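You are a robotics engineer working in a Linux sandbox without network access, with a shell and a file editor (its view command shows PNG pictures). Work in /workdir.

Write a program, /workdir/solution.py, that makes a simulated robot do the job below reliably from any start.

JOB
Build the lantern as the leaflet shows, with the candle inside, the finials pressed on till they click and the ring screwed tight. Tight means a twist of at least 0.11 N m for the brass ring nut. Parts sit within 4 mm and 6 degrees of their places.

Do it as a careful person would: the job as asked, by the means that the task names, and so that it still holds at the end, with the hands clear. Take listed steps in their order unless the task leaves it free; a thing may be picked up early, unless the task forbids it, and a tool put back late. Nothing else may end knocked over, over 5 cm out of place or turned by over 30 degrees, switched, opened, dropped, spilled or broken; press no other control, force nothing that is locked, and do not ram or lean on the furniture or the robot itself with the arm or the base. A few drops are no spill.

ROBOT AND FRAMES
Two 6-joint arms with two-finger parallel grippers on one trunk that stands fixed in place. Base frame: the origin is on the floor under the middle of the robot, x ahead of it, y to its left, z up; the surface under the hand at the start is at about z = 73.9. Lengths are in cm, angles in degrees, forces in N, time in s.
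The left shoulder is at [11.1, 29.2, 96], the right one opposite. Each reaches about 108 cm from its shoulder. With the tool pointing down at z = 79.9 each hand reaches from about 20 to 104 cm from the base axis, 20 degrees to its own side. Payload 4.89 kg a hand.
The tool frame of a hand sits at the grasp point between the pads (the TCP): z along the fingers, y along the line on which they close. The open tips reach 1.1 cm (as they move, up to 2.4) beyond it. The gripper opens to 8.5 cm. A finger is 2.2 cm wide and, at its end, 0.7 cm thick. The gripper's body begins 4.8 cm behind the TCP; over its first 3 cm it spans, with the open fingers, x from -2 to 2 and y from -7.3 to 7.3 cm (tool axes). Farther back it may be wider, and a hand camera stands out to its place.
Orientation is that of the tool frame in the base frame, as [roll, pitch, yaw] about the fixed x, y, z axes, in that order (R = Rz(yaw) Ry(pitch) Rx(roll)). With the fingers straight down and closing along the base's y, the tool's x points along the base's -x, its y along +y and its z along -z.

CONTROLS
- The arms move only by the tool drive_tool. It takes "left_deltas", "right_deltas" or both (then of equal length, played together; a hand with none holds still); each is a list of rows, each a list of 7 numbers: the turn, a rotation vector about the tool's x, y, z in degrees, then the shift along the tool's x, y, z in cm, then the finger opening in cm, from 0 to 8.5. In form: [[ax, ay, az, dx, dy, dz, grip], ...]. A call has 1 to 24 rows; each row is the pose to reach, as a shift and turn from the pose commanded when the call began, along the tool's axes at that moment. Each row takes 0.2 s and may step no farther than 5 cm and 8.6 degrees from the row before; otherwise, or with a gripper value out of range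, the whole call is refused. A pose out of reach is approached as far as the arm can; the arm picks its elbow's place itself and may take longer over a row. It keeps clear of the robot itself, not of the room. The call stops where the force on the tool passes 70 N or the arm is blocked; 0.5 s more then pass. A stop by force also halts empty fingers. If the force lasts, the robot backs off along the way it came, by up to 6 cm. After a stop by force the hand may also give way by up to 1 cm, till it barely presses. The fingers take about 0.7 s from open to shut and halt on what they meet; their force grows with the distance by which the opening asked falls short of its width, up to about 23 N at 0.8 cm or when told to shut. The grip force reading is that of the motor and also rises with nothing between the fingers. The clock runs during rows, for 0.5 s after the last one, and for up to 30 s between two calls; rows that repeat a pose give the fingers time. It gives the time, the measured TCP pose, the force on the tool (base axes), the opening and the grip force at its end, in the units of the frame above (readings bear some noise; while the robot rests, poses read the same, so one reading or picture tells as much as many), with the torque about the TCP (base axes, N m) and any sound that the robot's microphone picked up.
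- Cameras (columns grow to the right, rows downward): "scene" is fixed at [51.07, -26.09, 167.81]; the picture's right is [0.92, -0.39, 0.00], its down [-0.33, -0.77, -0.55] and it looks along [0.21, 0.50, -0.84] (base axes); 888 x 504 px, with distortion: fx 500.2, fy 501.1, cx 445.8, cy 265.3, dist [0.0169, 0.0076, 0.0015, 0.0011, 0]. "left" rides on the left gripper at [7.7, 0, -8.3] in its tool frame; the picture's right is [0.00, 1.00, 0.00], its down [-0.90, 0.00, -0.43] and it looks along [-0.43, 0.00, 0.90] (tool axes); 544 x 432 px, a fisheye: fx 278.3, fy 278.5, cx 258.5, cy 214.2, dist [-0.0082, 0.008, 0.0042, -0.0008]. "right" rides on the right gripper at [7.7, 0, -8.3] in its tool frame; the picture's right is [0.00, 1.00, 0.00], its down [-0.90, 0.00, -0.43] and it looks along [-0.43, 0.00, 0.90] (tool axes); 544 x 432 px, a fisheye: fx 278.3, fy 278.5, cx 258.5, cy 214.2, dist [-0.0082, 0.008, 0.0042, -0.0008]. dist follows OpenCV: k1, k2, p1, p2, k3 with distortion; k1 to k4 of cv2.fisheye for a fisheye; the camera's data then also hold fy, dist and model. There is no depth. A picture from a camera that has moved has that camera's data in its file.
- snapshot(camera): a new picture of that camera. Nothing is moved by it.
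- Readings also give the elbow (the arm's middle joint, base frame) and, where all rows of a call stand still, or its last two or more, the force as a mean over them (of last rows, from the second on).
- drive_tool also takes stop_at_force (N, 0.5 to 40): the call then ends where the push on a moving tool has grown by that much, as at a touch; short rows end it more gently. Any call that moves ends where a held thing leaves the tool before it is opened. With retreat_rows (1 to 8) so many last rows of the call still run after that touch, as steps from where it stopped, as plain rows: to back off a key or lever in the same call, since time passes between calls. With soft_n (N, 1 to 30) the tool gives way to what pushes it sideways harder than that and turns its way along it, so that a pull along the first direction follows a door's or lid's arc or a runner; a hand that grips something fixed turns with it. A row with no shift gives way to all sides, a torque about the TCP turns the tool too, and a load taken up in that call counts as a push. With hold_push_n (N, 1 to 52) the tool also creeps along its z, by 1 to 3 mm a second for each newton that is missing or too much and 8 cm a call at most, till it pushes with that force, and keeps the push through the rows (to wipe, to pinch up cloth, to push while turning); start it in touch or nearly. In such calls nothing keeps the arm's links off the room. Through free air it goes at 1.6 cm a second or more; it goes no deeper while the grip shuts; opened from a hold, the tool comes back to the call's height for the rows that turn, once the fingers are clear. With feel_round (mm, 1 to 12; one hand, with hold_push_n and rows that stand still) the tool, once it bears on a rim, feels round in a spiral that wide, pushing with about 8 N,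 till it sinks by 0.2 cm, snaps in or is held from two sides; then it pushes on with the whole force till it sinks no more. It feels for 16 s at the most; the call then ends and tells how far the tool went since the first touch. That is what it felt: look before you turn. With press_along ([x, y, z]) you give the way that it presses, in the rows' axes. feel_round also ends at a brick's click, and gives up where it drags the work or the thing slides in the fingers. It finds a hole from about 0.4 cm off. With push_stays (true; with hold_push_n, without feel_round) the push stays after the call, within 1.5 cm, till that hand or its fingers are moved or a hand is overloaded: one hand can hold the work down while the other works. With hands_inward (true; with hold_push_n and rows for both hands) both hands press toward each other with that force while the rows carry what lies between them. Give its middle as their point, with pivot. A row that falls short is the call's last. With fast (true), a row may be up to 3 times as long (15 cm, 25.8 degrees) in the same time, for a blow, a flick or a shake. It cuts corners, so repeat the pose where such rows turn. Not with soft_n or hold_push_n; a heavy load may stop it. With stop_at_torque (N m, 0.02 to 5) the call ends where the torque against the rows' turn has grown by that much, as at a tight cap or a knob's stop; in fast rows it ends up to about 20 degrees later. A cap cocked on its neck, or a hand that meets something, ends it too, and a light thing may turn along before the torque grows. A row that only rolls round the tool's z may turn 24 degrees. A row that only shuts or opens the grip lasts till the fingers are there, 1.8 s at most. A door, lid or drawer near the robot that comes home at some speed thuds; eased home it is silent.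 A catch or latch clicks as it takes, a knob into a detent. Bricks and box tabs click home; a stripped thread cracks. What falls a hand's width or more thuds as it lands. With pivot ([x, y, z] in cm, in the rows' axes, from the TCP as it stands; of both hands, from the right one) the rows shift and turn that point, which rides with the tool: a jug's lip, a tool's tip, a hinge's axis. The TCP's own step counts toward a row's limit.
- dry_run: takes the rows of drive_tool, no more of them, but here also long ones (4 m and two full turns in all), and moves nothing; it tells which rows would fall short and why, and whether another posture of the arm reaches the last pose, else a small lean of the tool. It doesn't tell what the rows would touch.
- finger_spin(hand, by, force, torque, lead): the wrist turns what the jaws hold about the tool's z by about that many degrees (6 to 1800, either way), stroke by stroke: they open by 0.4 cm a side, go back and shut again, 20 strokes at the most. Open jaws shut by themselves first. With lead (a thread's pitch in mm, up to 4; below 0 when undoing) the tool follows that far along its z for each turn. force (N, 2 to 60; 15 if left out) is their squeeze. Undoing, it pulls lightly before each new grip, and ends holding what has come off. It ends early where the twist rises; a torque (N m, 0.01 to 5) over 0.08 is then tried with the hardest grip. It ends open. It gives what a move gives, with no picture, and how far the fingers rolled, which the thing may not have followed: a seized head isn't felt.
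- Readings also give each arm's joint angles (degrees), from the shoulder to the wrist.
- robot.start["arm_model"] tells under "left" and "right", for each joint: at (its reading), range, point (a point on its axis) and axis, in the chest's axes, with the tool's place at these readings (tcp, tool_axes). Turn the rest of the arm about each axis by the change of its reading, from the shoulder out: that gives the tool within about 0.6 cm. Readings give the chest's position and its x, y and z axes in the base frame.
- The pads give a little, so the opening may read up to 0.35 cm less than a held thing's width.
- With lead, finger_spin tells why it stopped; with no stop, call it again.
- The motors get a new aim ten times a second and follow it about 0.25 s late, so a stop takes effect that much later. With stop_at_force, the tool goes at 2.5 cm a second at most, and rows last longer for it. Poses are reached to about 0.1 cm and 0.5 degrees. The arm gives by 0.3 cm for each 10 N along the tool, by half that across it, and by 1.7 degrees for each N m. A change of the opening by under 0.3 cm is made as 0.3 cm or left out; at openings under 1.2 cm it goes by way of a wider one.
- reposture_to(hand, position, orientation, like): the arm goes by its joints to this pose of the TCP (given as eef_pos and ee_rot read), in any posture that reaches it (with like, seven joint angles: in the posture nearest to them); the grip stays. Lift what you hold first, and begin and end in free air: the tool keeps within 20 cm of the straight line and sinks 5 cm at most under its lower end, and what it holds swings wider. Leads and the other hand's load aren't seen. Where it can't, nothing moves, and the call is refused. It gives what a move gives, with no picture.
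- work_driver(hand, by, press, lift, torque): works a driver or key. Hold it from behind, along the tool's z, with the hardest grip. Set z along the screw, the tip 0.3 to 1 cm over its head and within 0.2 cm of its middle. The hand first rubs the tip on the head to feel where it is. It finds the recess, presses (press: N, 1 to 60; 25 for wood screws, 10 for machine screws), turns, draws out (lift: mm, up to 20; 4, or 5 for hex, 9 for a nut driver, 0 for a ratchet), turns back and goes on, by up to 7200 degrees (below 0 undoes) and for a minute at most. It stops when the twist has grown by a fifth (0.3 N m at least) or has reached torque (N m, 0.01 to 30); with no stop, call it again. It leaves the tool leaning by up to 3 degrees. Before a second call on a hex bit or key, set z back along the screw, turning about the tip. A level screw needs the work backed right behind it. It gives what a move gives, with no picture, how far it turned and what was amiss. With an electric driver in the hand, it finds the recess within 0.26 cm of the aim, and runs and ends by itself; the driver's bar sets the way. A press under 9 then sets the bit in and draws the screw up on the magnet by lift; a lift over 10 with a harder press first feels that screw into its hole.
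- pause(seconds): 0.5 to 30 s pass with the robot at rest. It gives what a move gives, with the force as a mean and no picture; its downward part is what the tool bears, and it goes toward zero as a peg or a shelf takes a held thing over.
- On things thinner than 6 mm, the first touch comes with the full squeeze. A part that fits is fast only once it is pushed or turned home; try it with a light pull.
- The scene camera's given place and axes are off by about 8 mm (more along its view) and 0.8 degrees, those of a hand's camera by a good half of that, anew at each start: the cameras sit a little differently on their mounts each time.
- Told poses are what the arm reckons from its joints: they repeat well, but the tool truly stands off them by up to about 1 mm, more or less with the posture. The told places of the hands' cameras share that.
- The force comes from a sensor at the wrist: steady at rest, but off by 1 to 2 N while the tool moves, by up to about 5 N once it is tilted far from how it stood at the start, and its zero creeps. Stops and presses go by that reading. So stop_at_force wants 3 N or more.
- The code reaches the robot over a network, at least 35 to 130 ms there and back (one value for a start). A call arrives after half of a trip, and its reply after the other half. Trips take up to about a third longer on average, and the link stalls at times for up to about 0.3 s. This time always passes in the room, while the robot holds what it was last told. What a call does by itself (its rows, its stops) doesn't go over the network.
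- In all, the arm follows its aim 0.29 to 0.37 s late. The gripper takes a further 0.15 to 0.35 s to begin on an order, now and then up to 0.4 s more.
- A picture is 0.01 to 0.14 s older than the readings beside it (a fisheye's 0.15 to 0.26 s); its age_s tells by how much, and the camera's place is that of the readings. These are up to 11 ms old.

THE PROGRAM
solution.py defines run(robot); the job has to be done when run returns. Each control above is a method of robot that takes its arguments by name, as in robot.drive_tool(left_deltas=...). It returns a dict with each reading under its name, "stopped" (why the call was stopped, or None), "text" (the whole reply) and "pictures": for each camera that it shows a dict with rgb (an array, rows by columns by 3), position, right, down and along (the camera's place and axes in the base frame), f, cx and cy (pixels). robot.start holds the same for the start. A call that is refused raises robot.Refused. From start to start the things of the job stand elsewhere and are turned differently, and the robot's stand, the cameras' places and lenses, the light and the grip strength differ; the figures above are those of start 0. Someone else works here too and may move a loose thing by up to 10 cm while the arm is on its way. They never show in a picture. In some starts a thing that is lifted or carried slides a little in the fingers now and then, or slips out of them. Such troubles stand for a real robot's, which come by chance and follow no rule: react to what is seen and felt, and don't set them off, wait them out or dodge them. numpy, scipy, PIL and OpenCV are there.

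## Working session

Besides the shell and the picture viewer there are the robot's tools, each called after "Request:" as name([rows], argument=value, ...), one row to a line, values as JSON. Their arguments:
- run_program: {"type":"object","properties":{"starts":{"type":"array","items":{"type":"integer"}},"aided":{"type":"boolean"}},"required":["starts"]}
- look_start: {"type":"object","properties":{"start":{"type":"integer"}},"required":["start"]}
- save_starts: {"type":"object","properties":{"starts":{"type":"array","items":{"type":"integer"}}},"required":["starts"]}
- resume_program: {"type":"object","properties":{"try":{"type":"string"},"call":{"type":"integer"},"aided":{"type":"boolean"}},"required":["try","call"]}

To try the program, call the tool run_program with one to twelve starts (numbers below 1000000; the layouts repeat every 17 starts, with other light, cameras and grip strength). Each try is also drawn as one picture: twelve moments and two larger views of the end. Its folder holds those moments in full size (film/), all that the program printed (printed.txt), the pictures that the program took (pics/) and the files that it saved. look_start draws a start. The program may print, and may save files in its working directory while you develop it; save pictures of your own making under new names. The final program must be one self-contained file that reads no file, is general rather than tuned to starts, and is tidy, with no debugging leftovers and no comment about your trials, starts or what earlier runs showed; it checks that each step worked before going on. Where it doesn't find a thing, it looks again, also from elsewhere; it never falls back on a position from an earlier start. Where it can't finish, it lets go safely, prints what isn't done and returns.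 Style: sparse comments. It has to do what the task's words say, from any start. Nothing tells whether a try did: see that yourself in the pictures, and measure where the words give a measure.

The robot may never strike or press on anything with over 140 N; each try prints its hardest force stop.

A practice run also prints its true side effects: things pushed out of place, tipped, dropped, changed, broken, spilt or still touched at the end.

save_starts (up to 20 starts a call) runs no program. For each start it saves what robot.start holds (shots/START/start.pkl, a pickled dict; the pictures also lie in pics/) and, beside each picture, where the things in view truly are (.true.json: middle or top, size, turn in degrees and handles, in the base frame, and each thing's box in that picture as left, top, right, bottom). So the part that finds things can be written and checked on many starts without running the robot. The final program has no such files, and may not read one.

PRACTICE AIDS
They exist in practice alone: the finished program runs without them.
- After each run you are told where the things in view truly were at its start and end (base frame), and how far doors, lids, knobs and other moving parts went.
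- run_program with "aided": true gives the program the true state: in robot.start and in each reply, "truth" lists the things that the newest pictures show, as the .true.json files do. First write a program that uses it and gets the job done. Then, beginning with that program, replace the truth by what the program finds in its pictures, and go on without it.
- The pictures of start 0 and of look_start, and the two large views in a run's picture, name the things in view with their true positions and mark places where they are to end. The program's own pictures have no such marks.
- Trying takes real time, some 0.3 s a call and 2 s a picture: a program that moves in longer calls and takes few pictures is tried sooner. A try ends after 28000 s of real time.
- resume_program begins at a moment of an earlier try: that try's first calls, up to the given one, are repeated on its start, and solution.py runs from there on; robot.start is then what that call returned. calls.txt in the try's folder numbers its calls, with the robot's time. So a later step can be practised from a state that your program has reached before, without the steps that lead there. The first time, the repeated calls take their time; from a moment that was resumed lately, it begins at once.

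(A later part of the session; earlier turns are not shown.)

View /workdir/v/a.png

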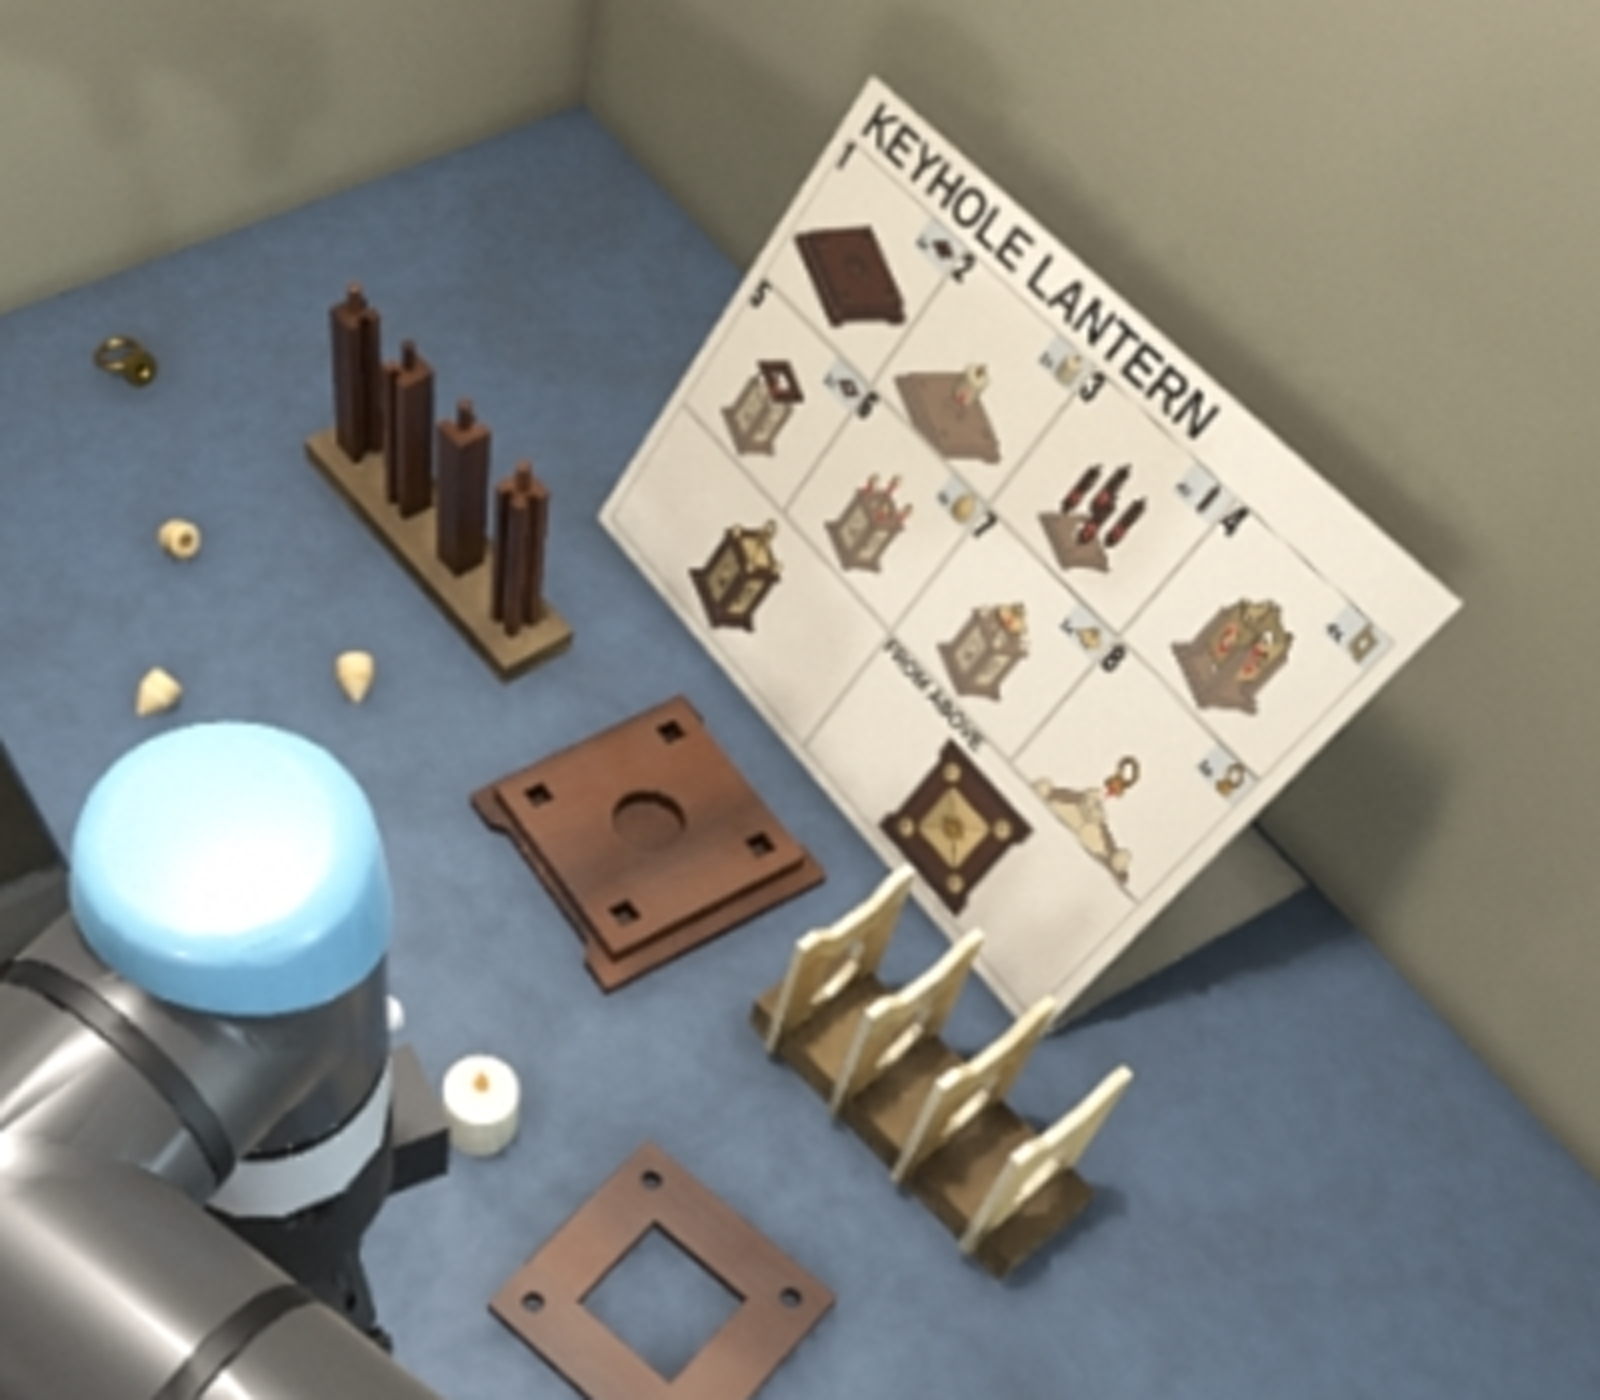

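View /workdir/v/m0.png

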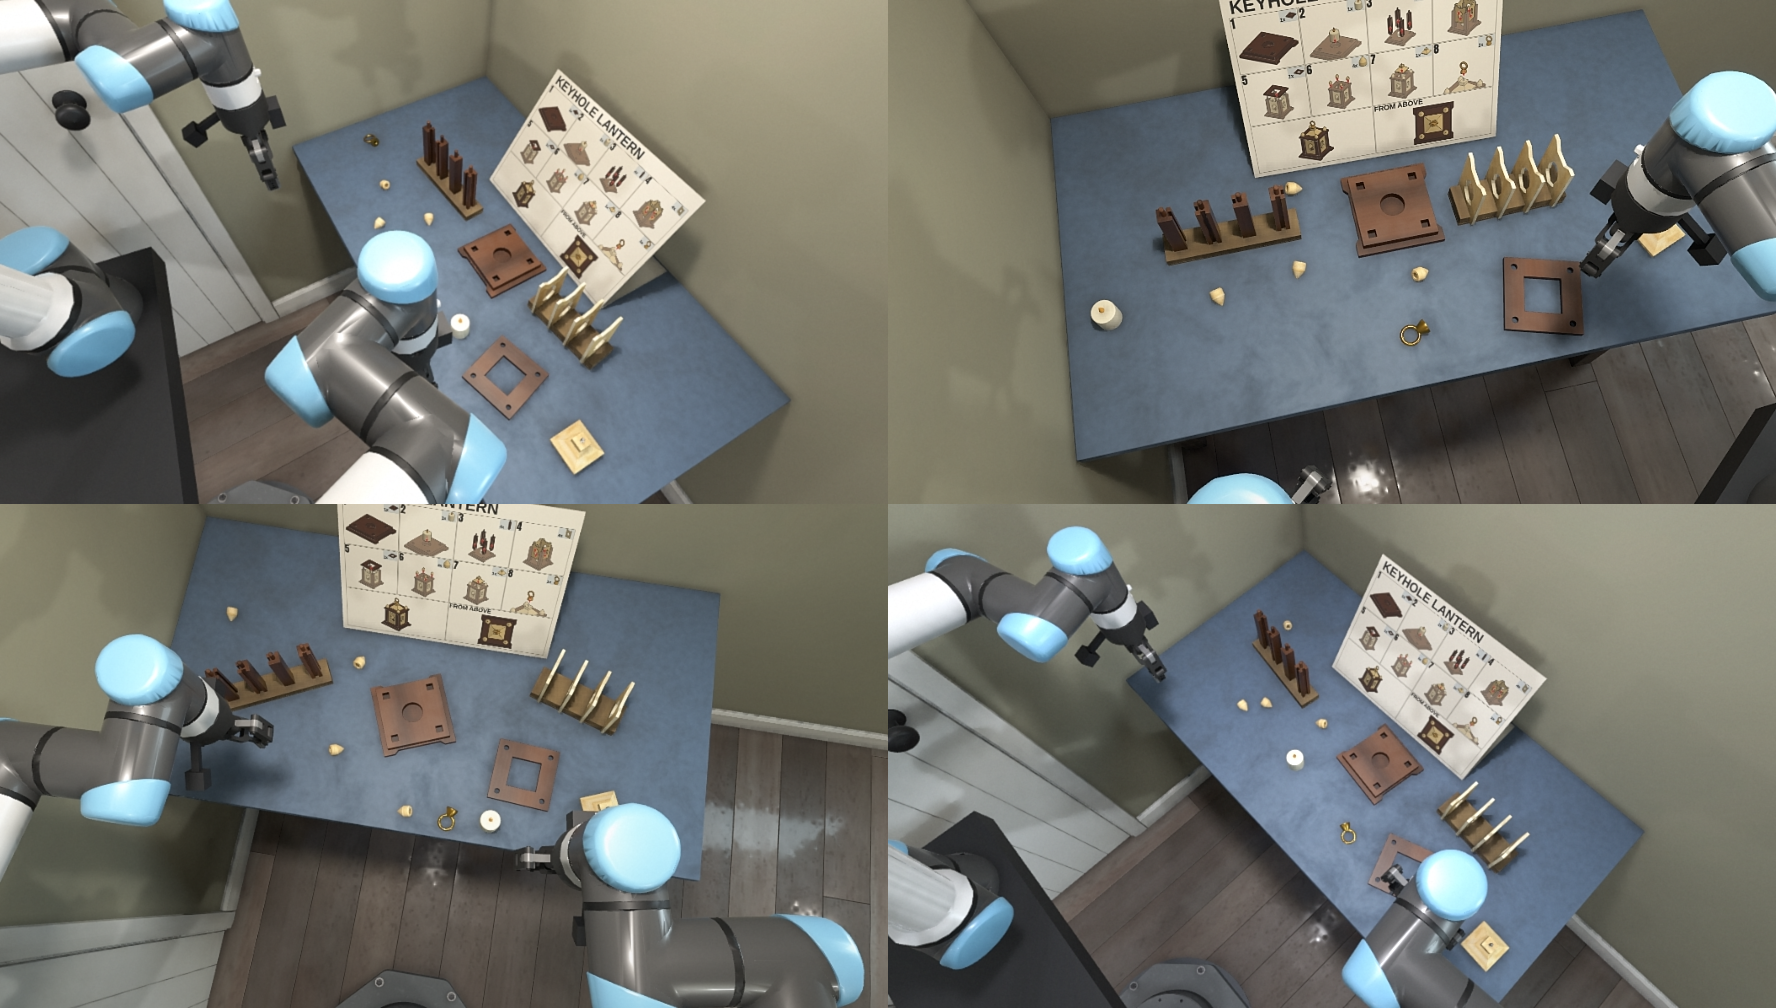

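View /workdir/v/m4.png

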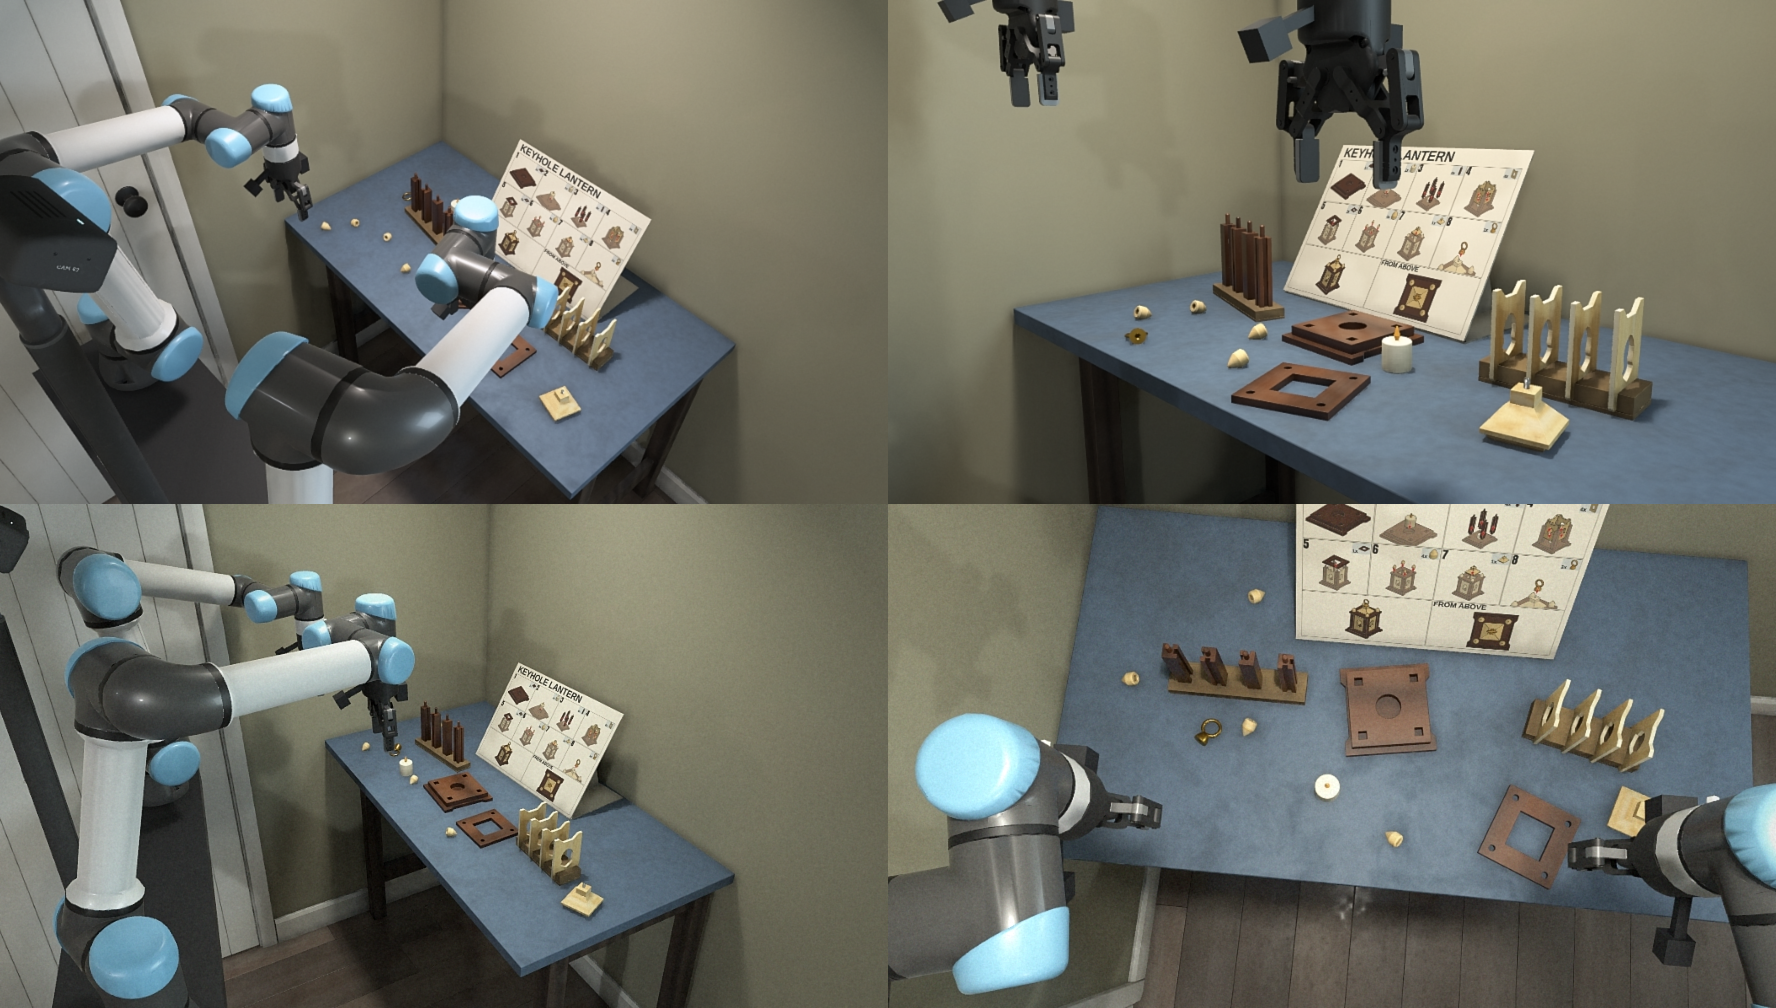

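View /workdir/v/m8.png

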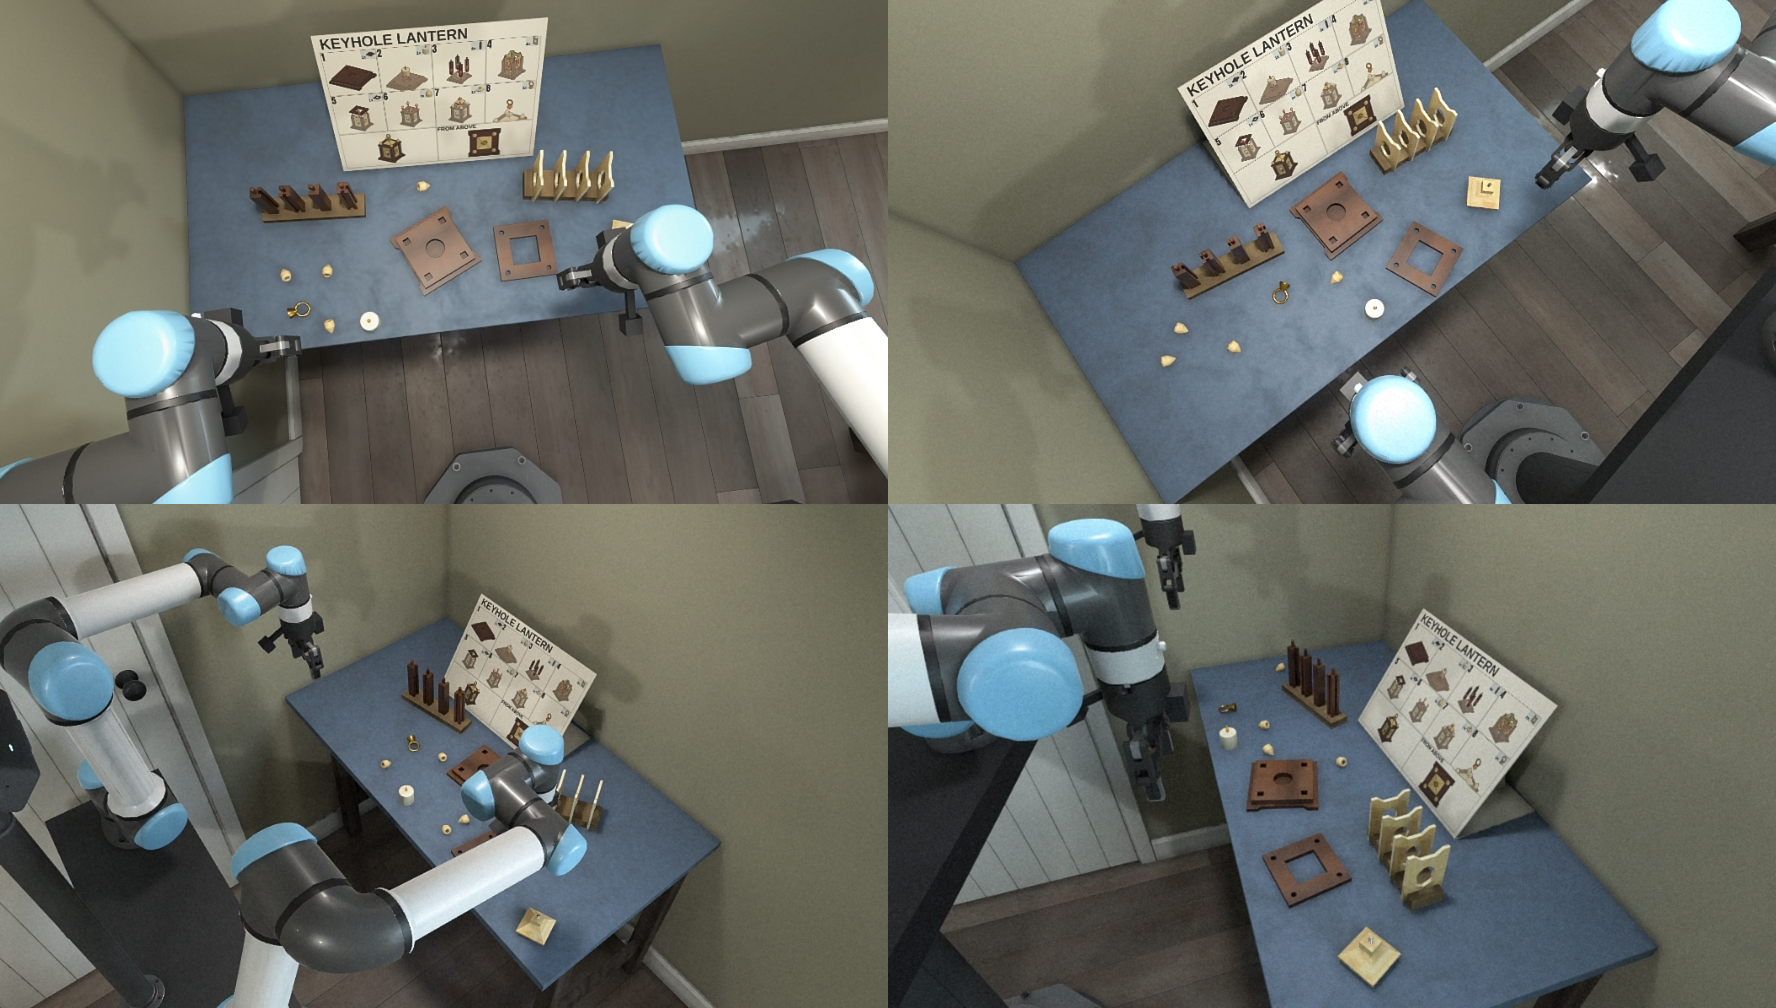

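View /workdir/v/m12.png

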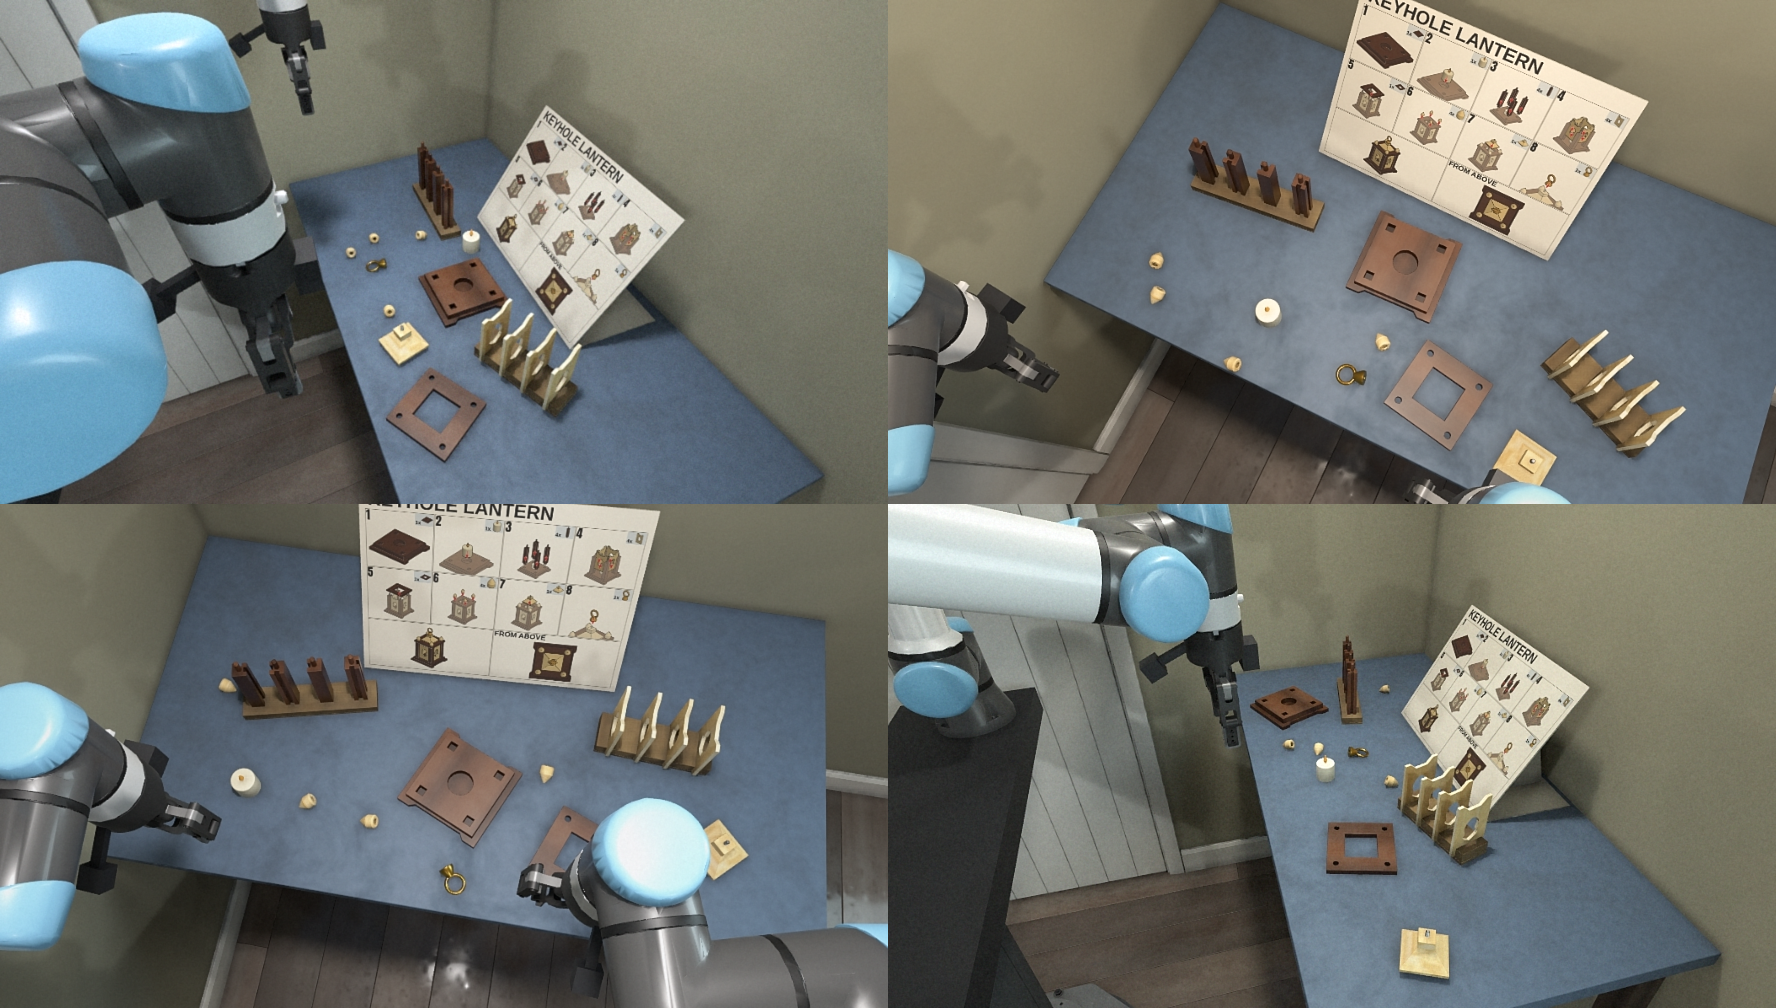

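```bash
cd /workdir; python3 -c "
import pickle,json,glob
for i in range(17):
    s=pickle.load(open(f'shots/{i}/start.pkl','rb'))
    seen={}
    for f in glob.glob(f'shots/{i}/pics/*.true.json'):
        for t in json.load(open(f))['things']:
            seen[(t['name'],tuple(t['centre']))]=t
    print('START',i,s['left_eef_pos'],s['right_eef_pos'],s['left_ee_rot'],s['right_ee_rot'],s['pictures']['scene']['position'],s['pictures']['scene']['f'],s['pictures']['left']['f'],s['pictures']['left']['model'],s['chest position'])
    d={}
    for k,t in sorted(seen.items()):
        d.setdefault(t['name'].split()[-1],[]).append((round(t['centre'][0]),round(t['centre'][1]),round(t['yaw'])))
    d['post']=d['post'][::3];d['panel']=d['panel'][::3]
    print('   ',str(d).replace(' ','').replace('\'',''))
    if i in (7,8):
      for k,t in seen.items():
        if 'ring' in k[0]: print(t)
"
```

```text
START 0 [45.57, 43.17, 103.95] [56.01, 0.49, 98.72] [-180.0, 0.0, -180.0] [-180.0, 0.0, 180.0] [ 51.07 -26.09 167.81] 500.2 278.3 fisheye [-0.0, 0.01, 96.0]
    {candle:[(70,14,-36)],post:[(82,59,-79),(85,42,-169)],base:[(86,26,-173)],panel:[(89,13,15),(92,-1,15)],roof:[(80,-15,-82)],finial:[(64,46,-179),(69,57,92),(70,38,72),(75,43,-131)],frame:[(74,2,113)]}
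START 1 [55.98, 2.77, 104.73] [48.06, -49.09, 99.36] [180.0, 0.0, -180.0] [179.9, 0.0, -179.9] [ 49.6   -1.53 180.38] 701.7 278.3 fisheye [-0.0, -0.0, 96.0]
    {candle:[(99,-2,102)],post:[(89,-31,143),(99,-18,-127)],base:[(78,-45,-127)],panel:[(61,-65,-36),(69,-54,-36)],roof:[(43,-70,164)],finial:[(67,-40,-133),(82,-27,96),(88,-16,135),(92,-38,-128)],frame:[(50,-49,-53)]}
START 2 [67.07, 22.6, 101.86] [49.6, -26.1, 109.18] [180.0, 0.0, -180.0] [-180.0, 0.0, -180.0] [ 45.25  -9.33 189.14] 592.9 278.3 fisheye [0.02, 0.01, 96.0]
    {candle:[(59,-18,170)],post:[(82,32,-72),(88,16,-162)],base:[(80,-3,14)],panel:[(80,-42,-26),(86,-29,-26)],roof:[(62,-40,104)],finial:[(61,-2,112),(72,12,-97),(91,8,-3),(100,35,148)],frame:[(68,-25,168)]}
START 3 [61.44, 47.03, 98.23] [66.1, -21.36, 98.27] [179.9, 0.0, -180.0] [180.0, 0.0, 180.0] [ 50.81 -18.97 184.17] 514.8 278.3 fisheye [0.01, -0.01, 95.99]
    {candle:[(74,20,51)],post:[(87,32,173),(89,48,-97)],base:[(88,6,83)],panel:[(92,-26,-3),(92,-12,-3)],roof:[(76,-36,-92)],finial:[(74,39,-111),(79,36,-48),(85,23,137),(97,50,89)],frame:[(75,-15,-158)]}
START 4 [48.69, 38.3, 102.73] [54.48, -13.15, 101.58] [-180.0, 0.0, -180.0] [-180.0, 0.0, 180.0] [-13.14 -72.6  207.79] 701.7 278.3 fisheye [0.0, 0.01, 96.02]
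    {candle:[(99,34,133)],post:[(87,25,169),(90,42,-101)],base:[(80,10,-135)],panel:[(86,-26,-1),(86,-13,-1)],roof:[(69,-28,71)],finial:[(67,54,-82),(72,27,137),(74,50,119),(77,39,39)],frame:[(71,-9,176)]}
START 5 [58.21, 37.31, 108.84] [63.28, -13.88, 101.46] [180.0, 0.0, 179.9] [180.0, 0.0, 179.9] [ 20.9  -56.09 105.51] 701.7 278.3 fisheye [-0.0, -0.01, 95.99]
    {candle:[(86,0,166)],post:[(90,31,163),(95,48,-107)],base:[(90,12,-91)],panel:[(93,-11,6),(95,-25,6)],roof:[(81,-22,13)],finial:[(72,15,148),(75,44,22),(82,23,137),(84,41,25)],frame:[(72,2,21)]}
START 6 [50.44, 45.06, 101.88] [55.96, -3.15, 108.74] [-180.0, 0.1, -179.9] [180.0, 0.0, -180.0] [  24.69 -131.11  177.63] 701.7 278.3 fisheye [-0.02, -0.02, 96.01]
    {candle:[(72,38,177)],post:[(83,52,-74),(88,36,-164)],base:[(82,22,-85)],panel:[(91,-6,9),(93,-20,9)],roof:[(92,-30,-58)],finial:[(65,56,-170),(73,32,-169),(74,4,-16),(91,61,-119)],frame:[(84,4,10)]}
START 7 [63.9, 42.64, 105.2] [62.67, -13.99, 107.32] [180.0, 0.0, 180.0] [180.0, 0.0, 180.0] [ 56.07  15.91 181.09] 699.6 278.3 fisheye [-0.01, 0.01, 96.0]
    {candle:[(74,19,-162)],post:[(90,26,179),(90,43,-91)],base:[(88,10,-82)],panel:[(84,-28,-15),(87,-14,-15)],roof:[(73,-29,160)],finial:[(67,8,77),(83,32,130),(90,52,117),(106,33,-29)],frame:[(69,-13,-24)]}
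START 8 [58.67, 34.12, 108.42] [62.33, -18.61, 100.82] [-180.0, 0.0, -180.0] [-180.0, 0.0, 179.9] [ 53.42   7.91 182.  ] 514.4 278.3 fisheye [0.01, -0.01, 95.99]
    {candle:[(64,22,60)],post:[(89,22,174),(91,39,-96)],base:[(77,6,-67)],panel:[(85,-31,-11),(88,-17,-11)],roof:[(73,-35,69)],finial:[(64,30,162),(76,29,16),(77,38,45),(91,6,-62)],frame:[(74,-13,88)]}
START 9 [55.03, 24.44, 102.03] [60.7, -20.92, 108.44] [-179.9, 0.0, 180.0] [-180.0, 0.0, -180.0] [ 60.09  26.27 178.93] 522.3 278.3 fisheye [-0.02, -0.0, 95.98]
    {candle:[(67,10,-1)],post:[(92,16,163),(97,32,-107)],base:[(87,0,-96)],panel:[(86,-30,-12),(89,-16,-12)],roof:[(68,-26,128)],finial:[(77,10,110),(81,35,168),(89,46,-93),(92,40,-132)],frame:[(67,-6,104)]}
START 10 [54.95, 39.44, 106.8] [68.35, -25.89, 101.69] [-180.0, 0.0, -180.0] [-180.0, 0.1, -180.0] [  9.41 -80.86 219.49] 701.7 278.3 fisheye [0.01, -0.01, 96.0]
    {candle:[(64,13,151)],post:[(87,43,-76),(91,26,-166)],base:[(86,8,98)],panel:[(91,-7,33),(99,-19,33)],roof:[(68,-33,25)],finial:[(66,26,24),(67,0,96),(72,-1,177),(80,19,99)],frame:[(70,-13,175)]}
START 11 [53.42, 49.83, 104.79] [55.97, -3.03, 102.35] [-180.0, 0.0, -180.0] [-180.0, 0.0, 180.0] [ 71.08 -56.2  146.61] 505.9 278.3 fisheye [-0.01, 0.01, 95.99]
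    {candle:[(60,39,-147)],post:[(77,60,-60),(86,46,-150)],base:[(72,23,-95)],panel:[(91,6,13),(94,-7,13)],roof:[(83,-18,40)],finial:[(68,44,132),(70,34,-75),(74,72,171),(85,29,99)],frame:[(75,1,-159)]}
START 12 [63.68, 44.07, 108.56] [55.03, -10.7, 107.79] [180.0, 0.0, 180.0] [-180.0, 0.0, 180.0] [ 61.31 -41.75 146.48] 471.0 278.3 fisheye [-0.01, 0.01, 95.99]
    {candle:[(92,32,144)],post:[(89,56,-88),(89,39,-178)],base:[(86,19,-85)],panel:[(86,4,27),(92,-9,27)],roof:[(71,10,-71)],finial:[(66,38,118),(70,19,112),(72,42,118),(83,39,37)],frame:[(72,-5,125)]}
START 13 [45.01, 55.37, 101.09] [55.99, 2.04, 102.06] [-179.9, 0.0, 180.0] [180.0, 0.0, -179.9] [ 50.8   15.5  182.47] 701.7 278.3 fisheye [-0.01, -0.0, 95.99]
    {candle:[(69,38,166)],post:[(83,59,-79),(86,43,-169)],base:[(87,24,-173)],panel:[(82,-18,-18),(86,-4,-18)],roof:[(70,-6,86)],finial:[(59,39,121),(62,55,156),(67,59,45),(74,21,77)],frame:[(72,10,-94)]}
START 14 [58.45, 38.91, 104.43] [60.31, -8.34, 104.67] [-180.0, 0.0, -180.0] [-180.0, 0.0, 180.0] [ 45.89   2.81 182.99] 701.7 278.3 fisheye [0.01, 0.01, 96.01]
    {candle:[(72,42,-145)],post:[(86,45,-72),(91,29,-162)],base:[(80,10,-20)],panel:[(94,-26,0),(94,-12,0)],roof:[(79,-31,-133)],finial:[(70,22,116),(71,32,106),(84,-3,179),(87,51,-120)],frame:[(73,-11,-108)]}
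START 15 [57.83, 34.04, 102.53] [53.82, -15.64, 101.88] [-180.0, -0.1, -180.0] [180.0, 0.0, -180.0] [ 47.15 -80.42 140.82] 523.8 278.3 fisheye [-0.0, -0.01, 96.0]
    {candle:[(75,2,134)],post:[(89,23,163),(94,39,-107)],base:[(76,33,-70)],panel:[(88,-13,12),(91,-27,12)],roof:[(74,-43,-119)],finial:[(70,16,114),(76,12,-142),(87,-5,-46),(102,33,124)],frame:[(74,-20,159)]}
START 16 [56.09, 46.9, 103.48] [55.48, -7.98, 103.69] [-180.0, 0.0, -179.9] [179.9, 0.0, -179.9] [ 57.95 -35.28 159.23] 494.7 278.3 fisheye [0.0, -0.01, 96.01]
    {candle:[(79,33,-10)],post:[(93,37,168),(97,54,-102)],base:[(93,22,0)],panel:[(90,-8,2),(91,-22,2)],roof:[(95,5,-113)],finial:[(72,26,137),(77,56,27),(78,48,-53),(83,35,110)],frame:[(74,10,20)]}
```

```bash
cd /workdir; python3 -c "
import pickle,numpy as np
from scipy.spatial.transform import Rotation as Ro
np.set_printoptions(precision=3,suppress=True)
for i in (0,5):
  s=pickle.load(open(f'shots/{i}/start.pkl','rb'))
  for h in ('left','right'):
    m=s['arm_model'][h]
    P=np.array(m['point']+[m['tcp']]);A=np.array(m['axis']);T=np.array(m['tool_axes'])
    q0=[0,0,0,90,90,90,0]
    for j in range(7):
        if j==2: continue
        R=Ro.from_rotvec(A[j]*np.radians(q0[j]-m['at'][j])).as_matrix()
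        P[j+1:]=(P[j+1:]-P[j])@R.T+P[j];A[j+1:]=A[j+1:]@R.T;T=T@R.T
    print(h);print(np.hstack([P,np.vstack([A,[0,0,0]])]));print(T)
"; MUJOCO_GL=osmesa python3 -c "
import mujoco
m=mujoco.MjModel.from_xml_string('<mujoco/>');r=mujoco.Renderer(m);print('ok')" 2>&1 | tail -1
```

```text
left
[[ 6.    42.     0.     0.     0.    -1.   ]
 [ 5.998 28.203  0.    -0.     1.     0.   ]
 [ 5.998 28.203  0.     0.     0.     0.   ]
 [ 6.004 41.299 42.495 -0.     1.     0.   ]
 [45.2   41.301 42.499  0.    -1.     0.   ]
 [45.199 28.599 42.489  1.     0.    -0.   ]
 [55.197 28.6   32.492  0.    -0.     1.   ]
 [55.192 28.602 18.292  0.     0.     0.   ]]
[[-1. -0.  0.]
 [-0.  1.  0.]
 [-0.  0. -1.]]
right
[[  6.    -42.      0.      0.      0.      1.   ]
 [  5.995 -28.199   0.      0.      1.      0.   ]
 [  5.995 -28.199   0.      0.      0.      0.   ]
 [  5.995 -41.303  42.505   0.      1.      0.   ]
 [ 45.197 -41.298  42.497  -0.     -1.     -0.   ]
 [ 45.199 -28.594  42.497  -1.      0.      0.   ]
 [ 55.204 -28.598  32.497   0.      0.     -1.   ]
 [ 55.196 -28.6    18.297   0.      0.      0.   ]]
[[-1.  0. -0.]
 [ 0.  1.  0.]
 [ 0.  0. -1.]]
left
[[ 6.    42.     0.     0.     0.    -1.   ]
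 [ 6.005 28.202  0.    -0.     1.     0.   ]
 [ 6.005 28.202  0.     0.     0.     0.   ]
 [ 5.997 41.302 42.499 -0.     1.    -0.   ]
 [45.198 41.3   42.501  0.    -1.     0.   ]
 [45.198 28.599 42.501  1.     0.     0.   ]
 [55.198 28.603 32.508 -0.    -0.     1.   ]
 [55.204 28.602 18.298  0.     0.     0.   ]]
[[-1. -0. -0.]
 [-0.  1.  0.]
 [ 0.  0. -1.]]
right
[[  6.    -42.      0.      0.      0.      1.   ]
 [  6.003 -28.197   0.      0.      1.      0.   ]
 [  6.003 -28.197   0.      0.      0.      0.   ]
 [  5.997 -41.297  42.494   0.      1.      0.   ]
 [ 45.197 -41.298  42.492  -0.     -1.     -0.   ]
 [ 45.202 -28.599  42.492  -1.      0.      0.   ]
 [ 55.206 -28.605  32.499  -0.     -0.     -1.   ]
 [ 55.199 -28.609  18.289   0.      0.      0.   ]]
[[-1.  0.  0.]
 [ 0.  1. -0.]
 [-0. -0. -1.]]
AttributeError: 'NoneType' object has no attribute 'glGetError'
```

Request:
look_start(start=8)

```text
time_s: 0.0
left_eef_pos: [58.67, 34.12, 108.42]
left_ee_rot: [-180.0, 0.0, -180.0]
left_wrist_force: [0.0, 0.0, 0.0]
left_torque: [0.0, 0.0, 0.0]
left_grip_width: 8.52
left_grip_force: 0.1
left_joint angles: [-6.1, 3.7, 0.0, 94.8, 98.5, 90.0, -6.1]
left_elbow: [8.8, 41.62, 138.4]
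right_eef_pos: [62.33, -18.61, 100.82]
right_ee_rot: [-180.0, 0.0, 179.9]
right_wrist_force: [0.0, 0.0, 0.0]
right_torque: [0.0, 0.0, 0.0]
right_grip_width: 8.52
right_grip_force: 0.0
right_joint angles: [9.9, 16.5, 0.0, 90.9, 107.4, 90.0, 9.9]
right_elbow: [17.81, -39.2, 136.69]
chest position: [0.01, -0.01, 95.99]
chest axes: [[1.0, -0.0001, 0.0], [0.0001, 1.0, 0.0], [0.0, 0.0, 1.0]]
pictures: runs/002_start8/pics/000_scene.png, runs/002_start8/pics/000_right.png, runs/002_start8/pics/000_left.png
```

View /workdir/runs/002_start8/pics/000_scene.png

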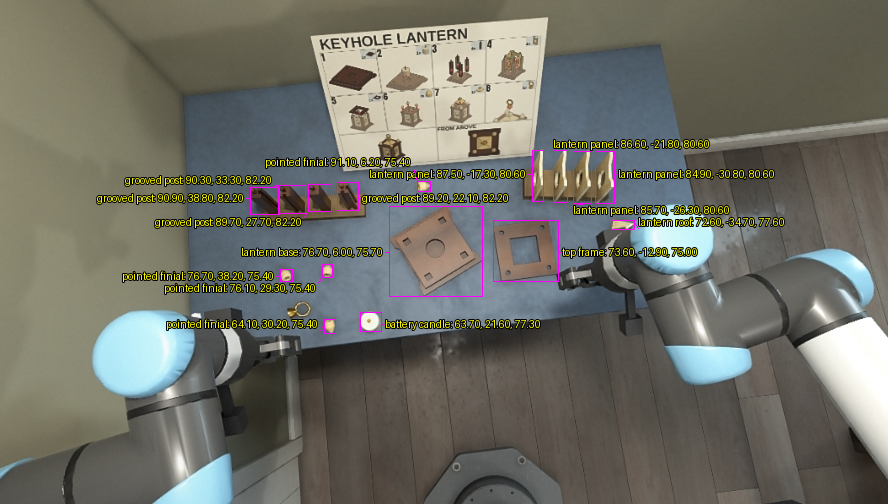

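```bash
cd /workdir; mkdir -p exp; cat > exp/lib0.py <<'EOF'
import numpy as np, cv2, pickle, time
from scipy.spatial.transform import Rotation as Rot
np.set_printoptions(precision=2,suppress=True,linewidth=200)
def rv(v): return Rot.from_rotvec(np.radians(v)).as_matrix()
def vr(R): return np.degrees(Rot.from_matrix(R).as_rotvec())
def Rz(a): return rv([0,0,a])
def Ry(a): return rv([0,a,0])
def Rx(a): return rv([a,0,0])
DOWN=np.diag([-1.,1,-1])
def pose(p=(0,0,0),R=None):
    T=np.eye(4);T[:3,3]=p
    if R is not None:T[:3,:3]=R
    return T
inv=np.linalg.inv
class Bot:
    def __init__(s,robot):
        s.r=robot;s.last=robot.start;s.cmd={h:s.meas(h) for h in('left','right')}
        s.grip={h:min(8.5,s.last[h+'_grip_width']) for h in s.cmd};s.log=[]
        for h in s.cmd:
            if s.last[h+'_grip_force']>5: s.grip[h]=0
    def meas(s,h):
        return pose(s.last[h+'_eef_pos'],Rot.from_euler('xyz',s.last[h+'_ee_rot'],degrees=True).as_matrix())
    def go(s,h,*Ts,grip=None,v=4.5,w=8,hold=0,show=True,**kw):
        if grip is not None:s.grip[h]=grip
        P=[];A=s.cmd[h]
        for B in Ts:
            d=B[:3,3]-A[:3,3];r=vr(A[:3,:3].T@B[:3,:3])
            n=int(max(1,np.ceil(np.linalg.norm(d)/v),np.ceil(np.linalg.norm(r)/w)))
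            P+=[pose(A[:3,3]+d*k/n,A[:3,:3]@rv(r*k/n)) for k in range(1,n+1)];A=B
        P+=[A]*hold
        for i in range(0,len(P),24):
            rows=[]
            for T in P[i:i+24]:
                D=inv(s.cmd[h])@T;rows.append([*map(float,vr(D[:3,:3])),*map(float,D[:3,3]),float(s.grip[h])])
            s.last=s.r.drive_tool(**{h+'_deltas':rows},**kw)
            s.cmd[h]=T
            if s.last['stopped']:
                print('STOPPED',s.last['stopped']);s.cmd[h]=s.meas(h);break
        if show:s.show(h)
        return s.last
    def show(s,h):
        M=s.meas(h)
        print('t',s.last['time_s'],h,M[:3,3],'err',M[:3,3]-s.cmd[h][:3,3],vr(M[:3,:3]@s.cmd[h][:3,:3].T),'F',s.last[h+'_wrist_force'],'g',s.last[h+'_grip_width'],s.last[h+'_grip_force'],[ (k,v) for k,v in s.last.items() if k not in s.r.start and k not in('truth',)])
    def snap(s,h,tag=''):
        r=s.r.snapshot(camera=h)
        s.log.append(dict(tag=tag,hand=h,pic=dict(r['pictures'][h]),T=s.meas(h) if h!='scene' else None,truth=r.get('truth'),grip=s.last.get(h+'_grip_width')))
        return r
    def save(s): pickle.dump(s.log,open('log.pkl','wb'))
CAM=np.array([7.7,0,-8.3]);AL=np.array([-.43,0,.903])
def view(p,d,yaw=0,tilt=0,off=8):
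    R=Rz(yaw)@Ry(-tilt)@DOWN
    a=Ry(off)@AL
    return pose(np.array(p)-R@(CAM+d*a),R)
EOF
cat > exp/e1.py <<'EOF'
def run(robot):
    b=Bot(robot)
    print(robot.start['truth'] if 0 else type(robot.start['truth']), str(robot.start['truth'])[:300])
    z=74
    h='left'
    r=b.go(h,view([77,20,z],38))
    print(r['text']);print(r.keys(),type(r['pictures']),r['pictures'].keys())
    r=b.snap(h,'over');print(r['text'],r.keys())
    for y in (-60,0,60):
        b.go(h,view([77,6,z+2],21,y-20,0));b.snap(h,'base')
    b.go(h,view([77,6,z+2],21,-25,35));b.snap(h,'base')
    b.go(h,view([77,20,z],38))
    for y in (-60,30):
        b.go(h,view([68,35,z+1],16,y,0));b.snap(h,'ring')
    b.go(h,view([68,35,z+1],17,0,35));b.snap(h,'ring')
    b.go(h,view([90,31,z+8],24,0,45));b.snap(h,'post')
    b.go(h,view([90,31,z+14],20,0,15));b.snap(h,'post')
    b.go(h,view([90,31,z+14],16,0,-15));b.snap(h,'post')
    b.go(h,pose([60,34,108],DOWN))
    b.go(h,view([103,8,z+14],19,-12,25));b.snap(h,'leaf')
    b.go(h,pose([50,44,108],DOWN))
    h='right'
    b.go(h,pose([62,-18,108],DOWN))
    b.go(h,view([102,-7,z+16],19,-5,25));b.snap(h,'leaf')
    b.go(h,view([96,-5,z+7],19,-5,25));b.snap(h,'leaf')
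    b.go(h,pose([75,-18,104],DOWN))
    b.go(h,view([85,-31,z+7],21,60,35));b.snap(h,'panel')
    b.go(h,view([86,-24,z+11],20,0,0));b.snap(h,'panel')
    b.go(h,view([74,-13,z+1],21,0,0));b.snap(h,'frame')
    b.go(h,view([73,-35,z+3],19,0,0));b.snap(h,'roof')
    b.go(h,view([73,-35,z+3],19,0,45));b.snap(h,'roof')
    b.save()
EOF
cat exp/lib0.py exp/e1.py > solution.py
```

```text
(no output)
```

Request:
run_program(starts=[8], aided=true)

```text
start 8: the program ran to its end; ended at 59 s after 43 calls; force stops 0; side effects: none; picture: runs/003_start8/film.png
truly, at the start (base frame, cm): lantern base middle [76.7, 6.0, 75.7], turned -67.0 degrees; grooved post middle [90.9, 38.8, 82.2], turned -96.0 degrees; lantern panel middle [87.5, -17.3, 80.6], turned -11.0 degrees; grooved post middle [90.3, 33.3, 82.2], turned 84.0 degrees; lantern panel middle [86.6, -21.8, 80.6], turned -11.0 degrees; grooved post middle [89.7, 27.7, 82.2], turned -6.0 degrees; lantern panel middle [85.7, -26.3, 80.6], turned -11.0 degrees; grooved post middle [89.2, 22.1, 82.2], turned 174.0 degrees; lantern panel middle [84.9, -30.8, 80.6], turned -11.0 degrees; battery candle middle [63.7, 21.6, 77.3], turned 60.0 degrees; top frame middle [73.6, -12.9, 75.0], turned 88.0 degrees; lantern roof middle [72.6, -34.7, 77.6], turned 69.0 degrees; pointed finial middle [64.1, 30.2, 75.4], turned 162.0 degrees; pointed finial middle [76.1, 29.3, 75.4], turned 16.0 degrees; pointed finial middle [76.7, 38.2, 75.4], turned 45.0 degrees; pointed finial middle [91.1, 6.2, 75.4], turned -62.0 degrees
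truly, at the end (base frame, cm): lantern base middle [76.7, 6.0, 75.7], turned -67.0 degrees; grooved post middle [90.9, 38.8, 82.2], turned -96.0 degrees; lantern panel middle [87.5, -17.3, 80.6], turned -11.0 degrees; grooved post middle [90.3, 33.3, 82.2], turned 84.0 degrees; lantern panel middle [86.6, -21.8, 80.6], turned -11.0 degrees; grooved post middle [89.7, 27.7, 82.2], turned -6.0 degrees; lantern panel middle [85.7, -26.3, 80.6], turned -11.0 degrees; grooved post middle [89.2, 22.1, 82.2], turned 174.0 degrees; lantern panel middle [84.9, -30.8, 80.6], turned -11.0 degrees; battery candle middle [63.7, 21.6, 77.3], turned 60.0 degrees; top frame middle [73.6, -12.9, 75.0], turned 88.0 degrees; lantern roof middle [72.6, -34.7, 77.6], turned 69.0 degrees; pointed finial middle [64.1, 30.2, 75.4], turned 162.0 degrees; pointed finial middle [76.1, 29.3, 75.4], turned 16.0 degrees; pointed finial middle [76.7, 38.2, 75.4], turned 45.0 degrees; pointed finial middle [91.1, 6.2, 75.4], turned -62.0 degrees
s far as the arm can', 'row 3 (row 3: joint 3 at its end (1 is at the shoulder); short by 0.8 cm and 3.0 degrees)'), ("left joints allow a turn about the tool's z of", [170.0, -170.0])]
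t 32.7 left [ 55.93  34.04 102.97] err [-4.07  0.04 -5.03] [ -0.18 -10.8    0.18] F [-0.5, -0.4, -0.2] g 8.52 0.0 [("left joints allow a turn about the tool's z of", [160.0, -180.0])]
t 36.4 left [ 97.82   8.58 100.63] err [-2.89  0.09  2.88] [  0.13 -10.89   0.17] F [-0.4, 0.4, 0.0] g 8.52 0.1 [("left joints allow a turn about the tool's z of", [170.0, -170.0])]
t 41.0 left [ 46.04  44.07 101.07] err [-3.96  0.07 -6.93] [ -0.2  -10.9   -0.02] F [-0.7, -0.1, 0.2] g 8.52 0.0 [("left joints allow a turn about the tool's z of", [150.0, -200.0])]
t 42.1 right [ 61.99 -18.01 108.05] err [-0.01 -0.01  0.05] [-0.  -0.1 -0.1] F [0.6, -0.4, -0.6] g 8.52 0.0 [("right joints allow a turn about the tool's z of", [160.0, -180.0])]
t 44.6 right [ 97.05  -7.53 100.21] err [-2.62 -0.73  0.46] [0.03 1.5  0.46] F [0.8, -0.7, -0.9] g 8.52 0.0 [('right hand out of reach, approached as far as the arm can', 'row 9 (row 9: joint 3 at its end (1 is at the shoulder); short by 2.7 cm and 2.0 degrees)'), ("right joints allow a turn about the tool's z of", [150.0, -190.0])]
t 46.2 right [90.82 -5.55 91.46] err [-2.85 -0.75  0.71] [0.02 1.3  0.36] F [0.7, 0.0, -0.7] g 8.52 0.0 [("right joints allow a turn about the tool's z of", [150.0, -190.0])]
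t 48.1 right [ 72.56 -18.9  105.16] err [-2.44 -0.9   1.16] [0.5  1.3  0.19] F [-0.1, 0.1, 0.1] g 8.52 0.1 [("right joints allow a turn about the tool's z of", [160.0, -180.0])]
t 50.6 right [ 79.6  -36.68  92.34] err [-2.61 -0.84  0.93] [0.27 1.46 0.37] F [1.1, 0.5, 0.4] g 8.52 0.0 [("right joints allow a turn about the tool's z of", [250.0, -100.0])]
t 53.2 right [ 85.11 -24.81  96.62] err [-2.59 -0.81  0.84] [-0.01  1.5   0.4 ] F [-0.3, -0.6, 0.3] g 8.52 0.2 [("right joints allow a turn about the tool's z of", [170.0, -170.0])]
t 54.9 right [ 72.5  -13.9   87.87] err [-2.9  -0.9   1.13] [-0.01  1.4   0.5 ] F [0.1, -0.3, -0.2] g 8.52 0.1 [("right joints allow a turn about the tool's z of", [160.0, -180.0])]
t 56.7 right [ 72.26 -35.92  87.96] err [-2.74 -0.92  1.13] [0.29 1.5  0.5 ] F [0.0, 0.2, -0.2] g 8.52 0.0 [("right joints allow a turn about the tool's z of", [180.0, -160.0])]
t 58.6 right [ 64.68 -35.94  86.68] err [-2.78 -0.94  1.32] [0.07 1.6  0.37] F [1.3, -0.3, -1.4] g 8.52 0.1 [("right joints allow a turn about the tool's z of", [180.0, -160.0])]
```

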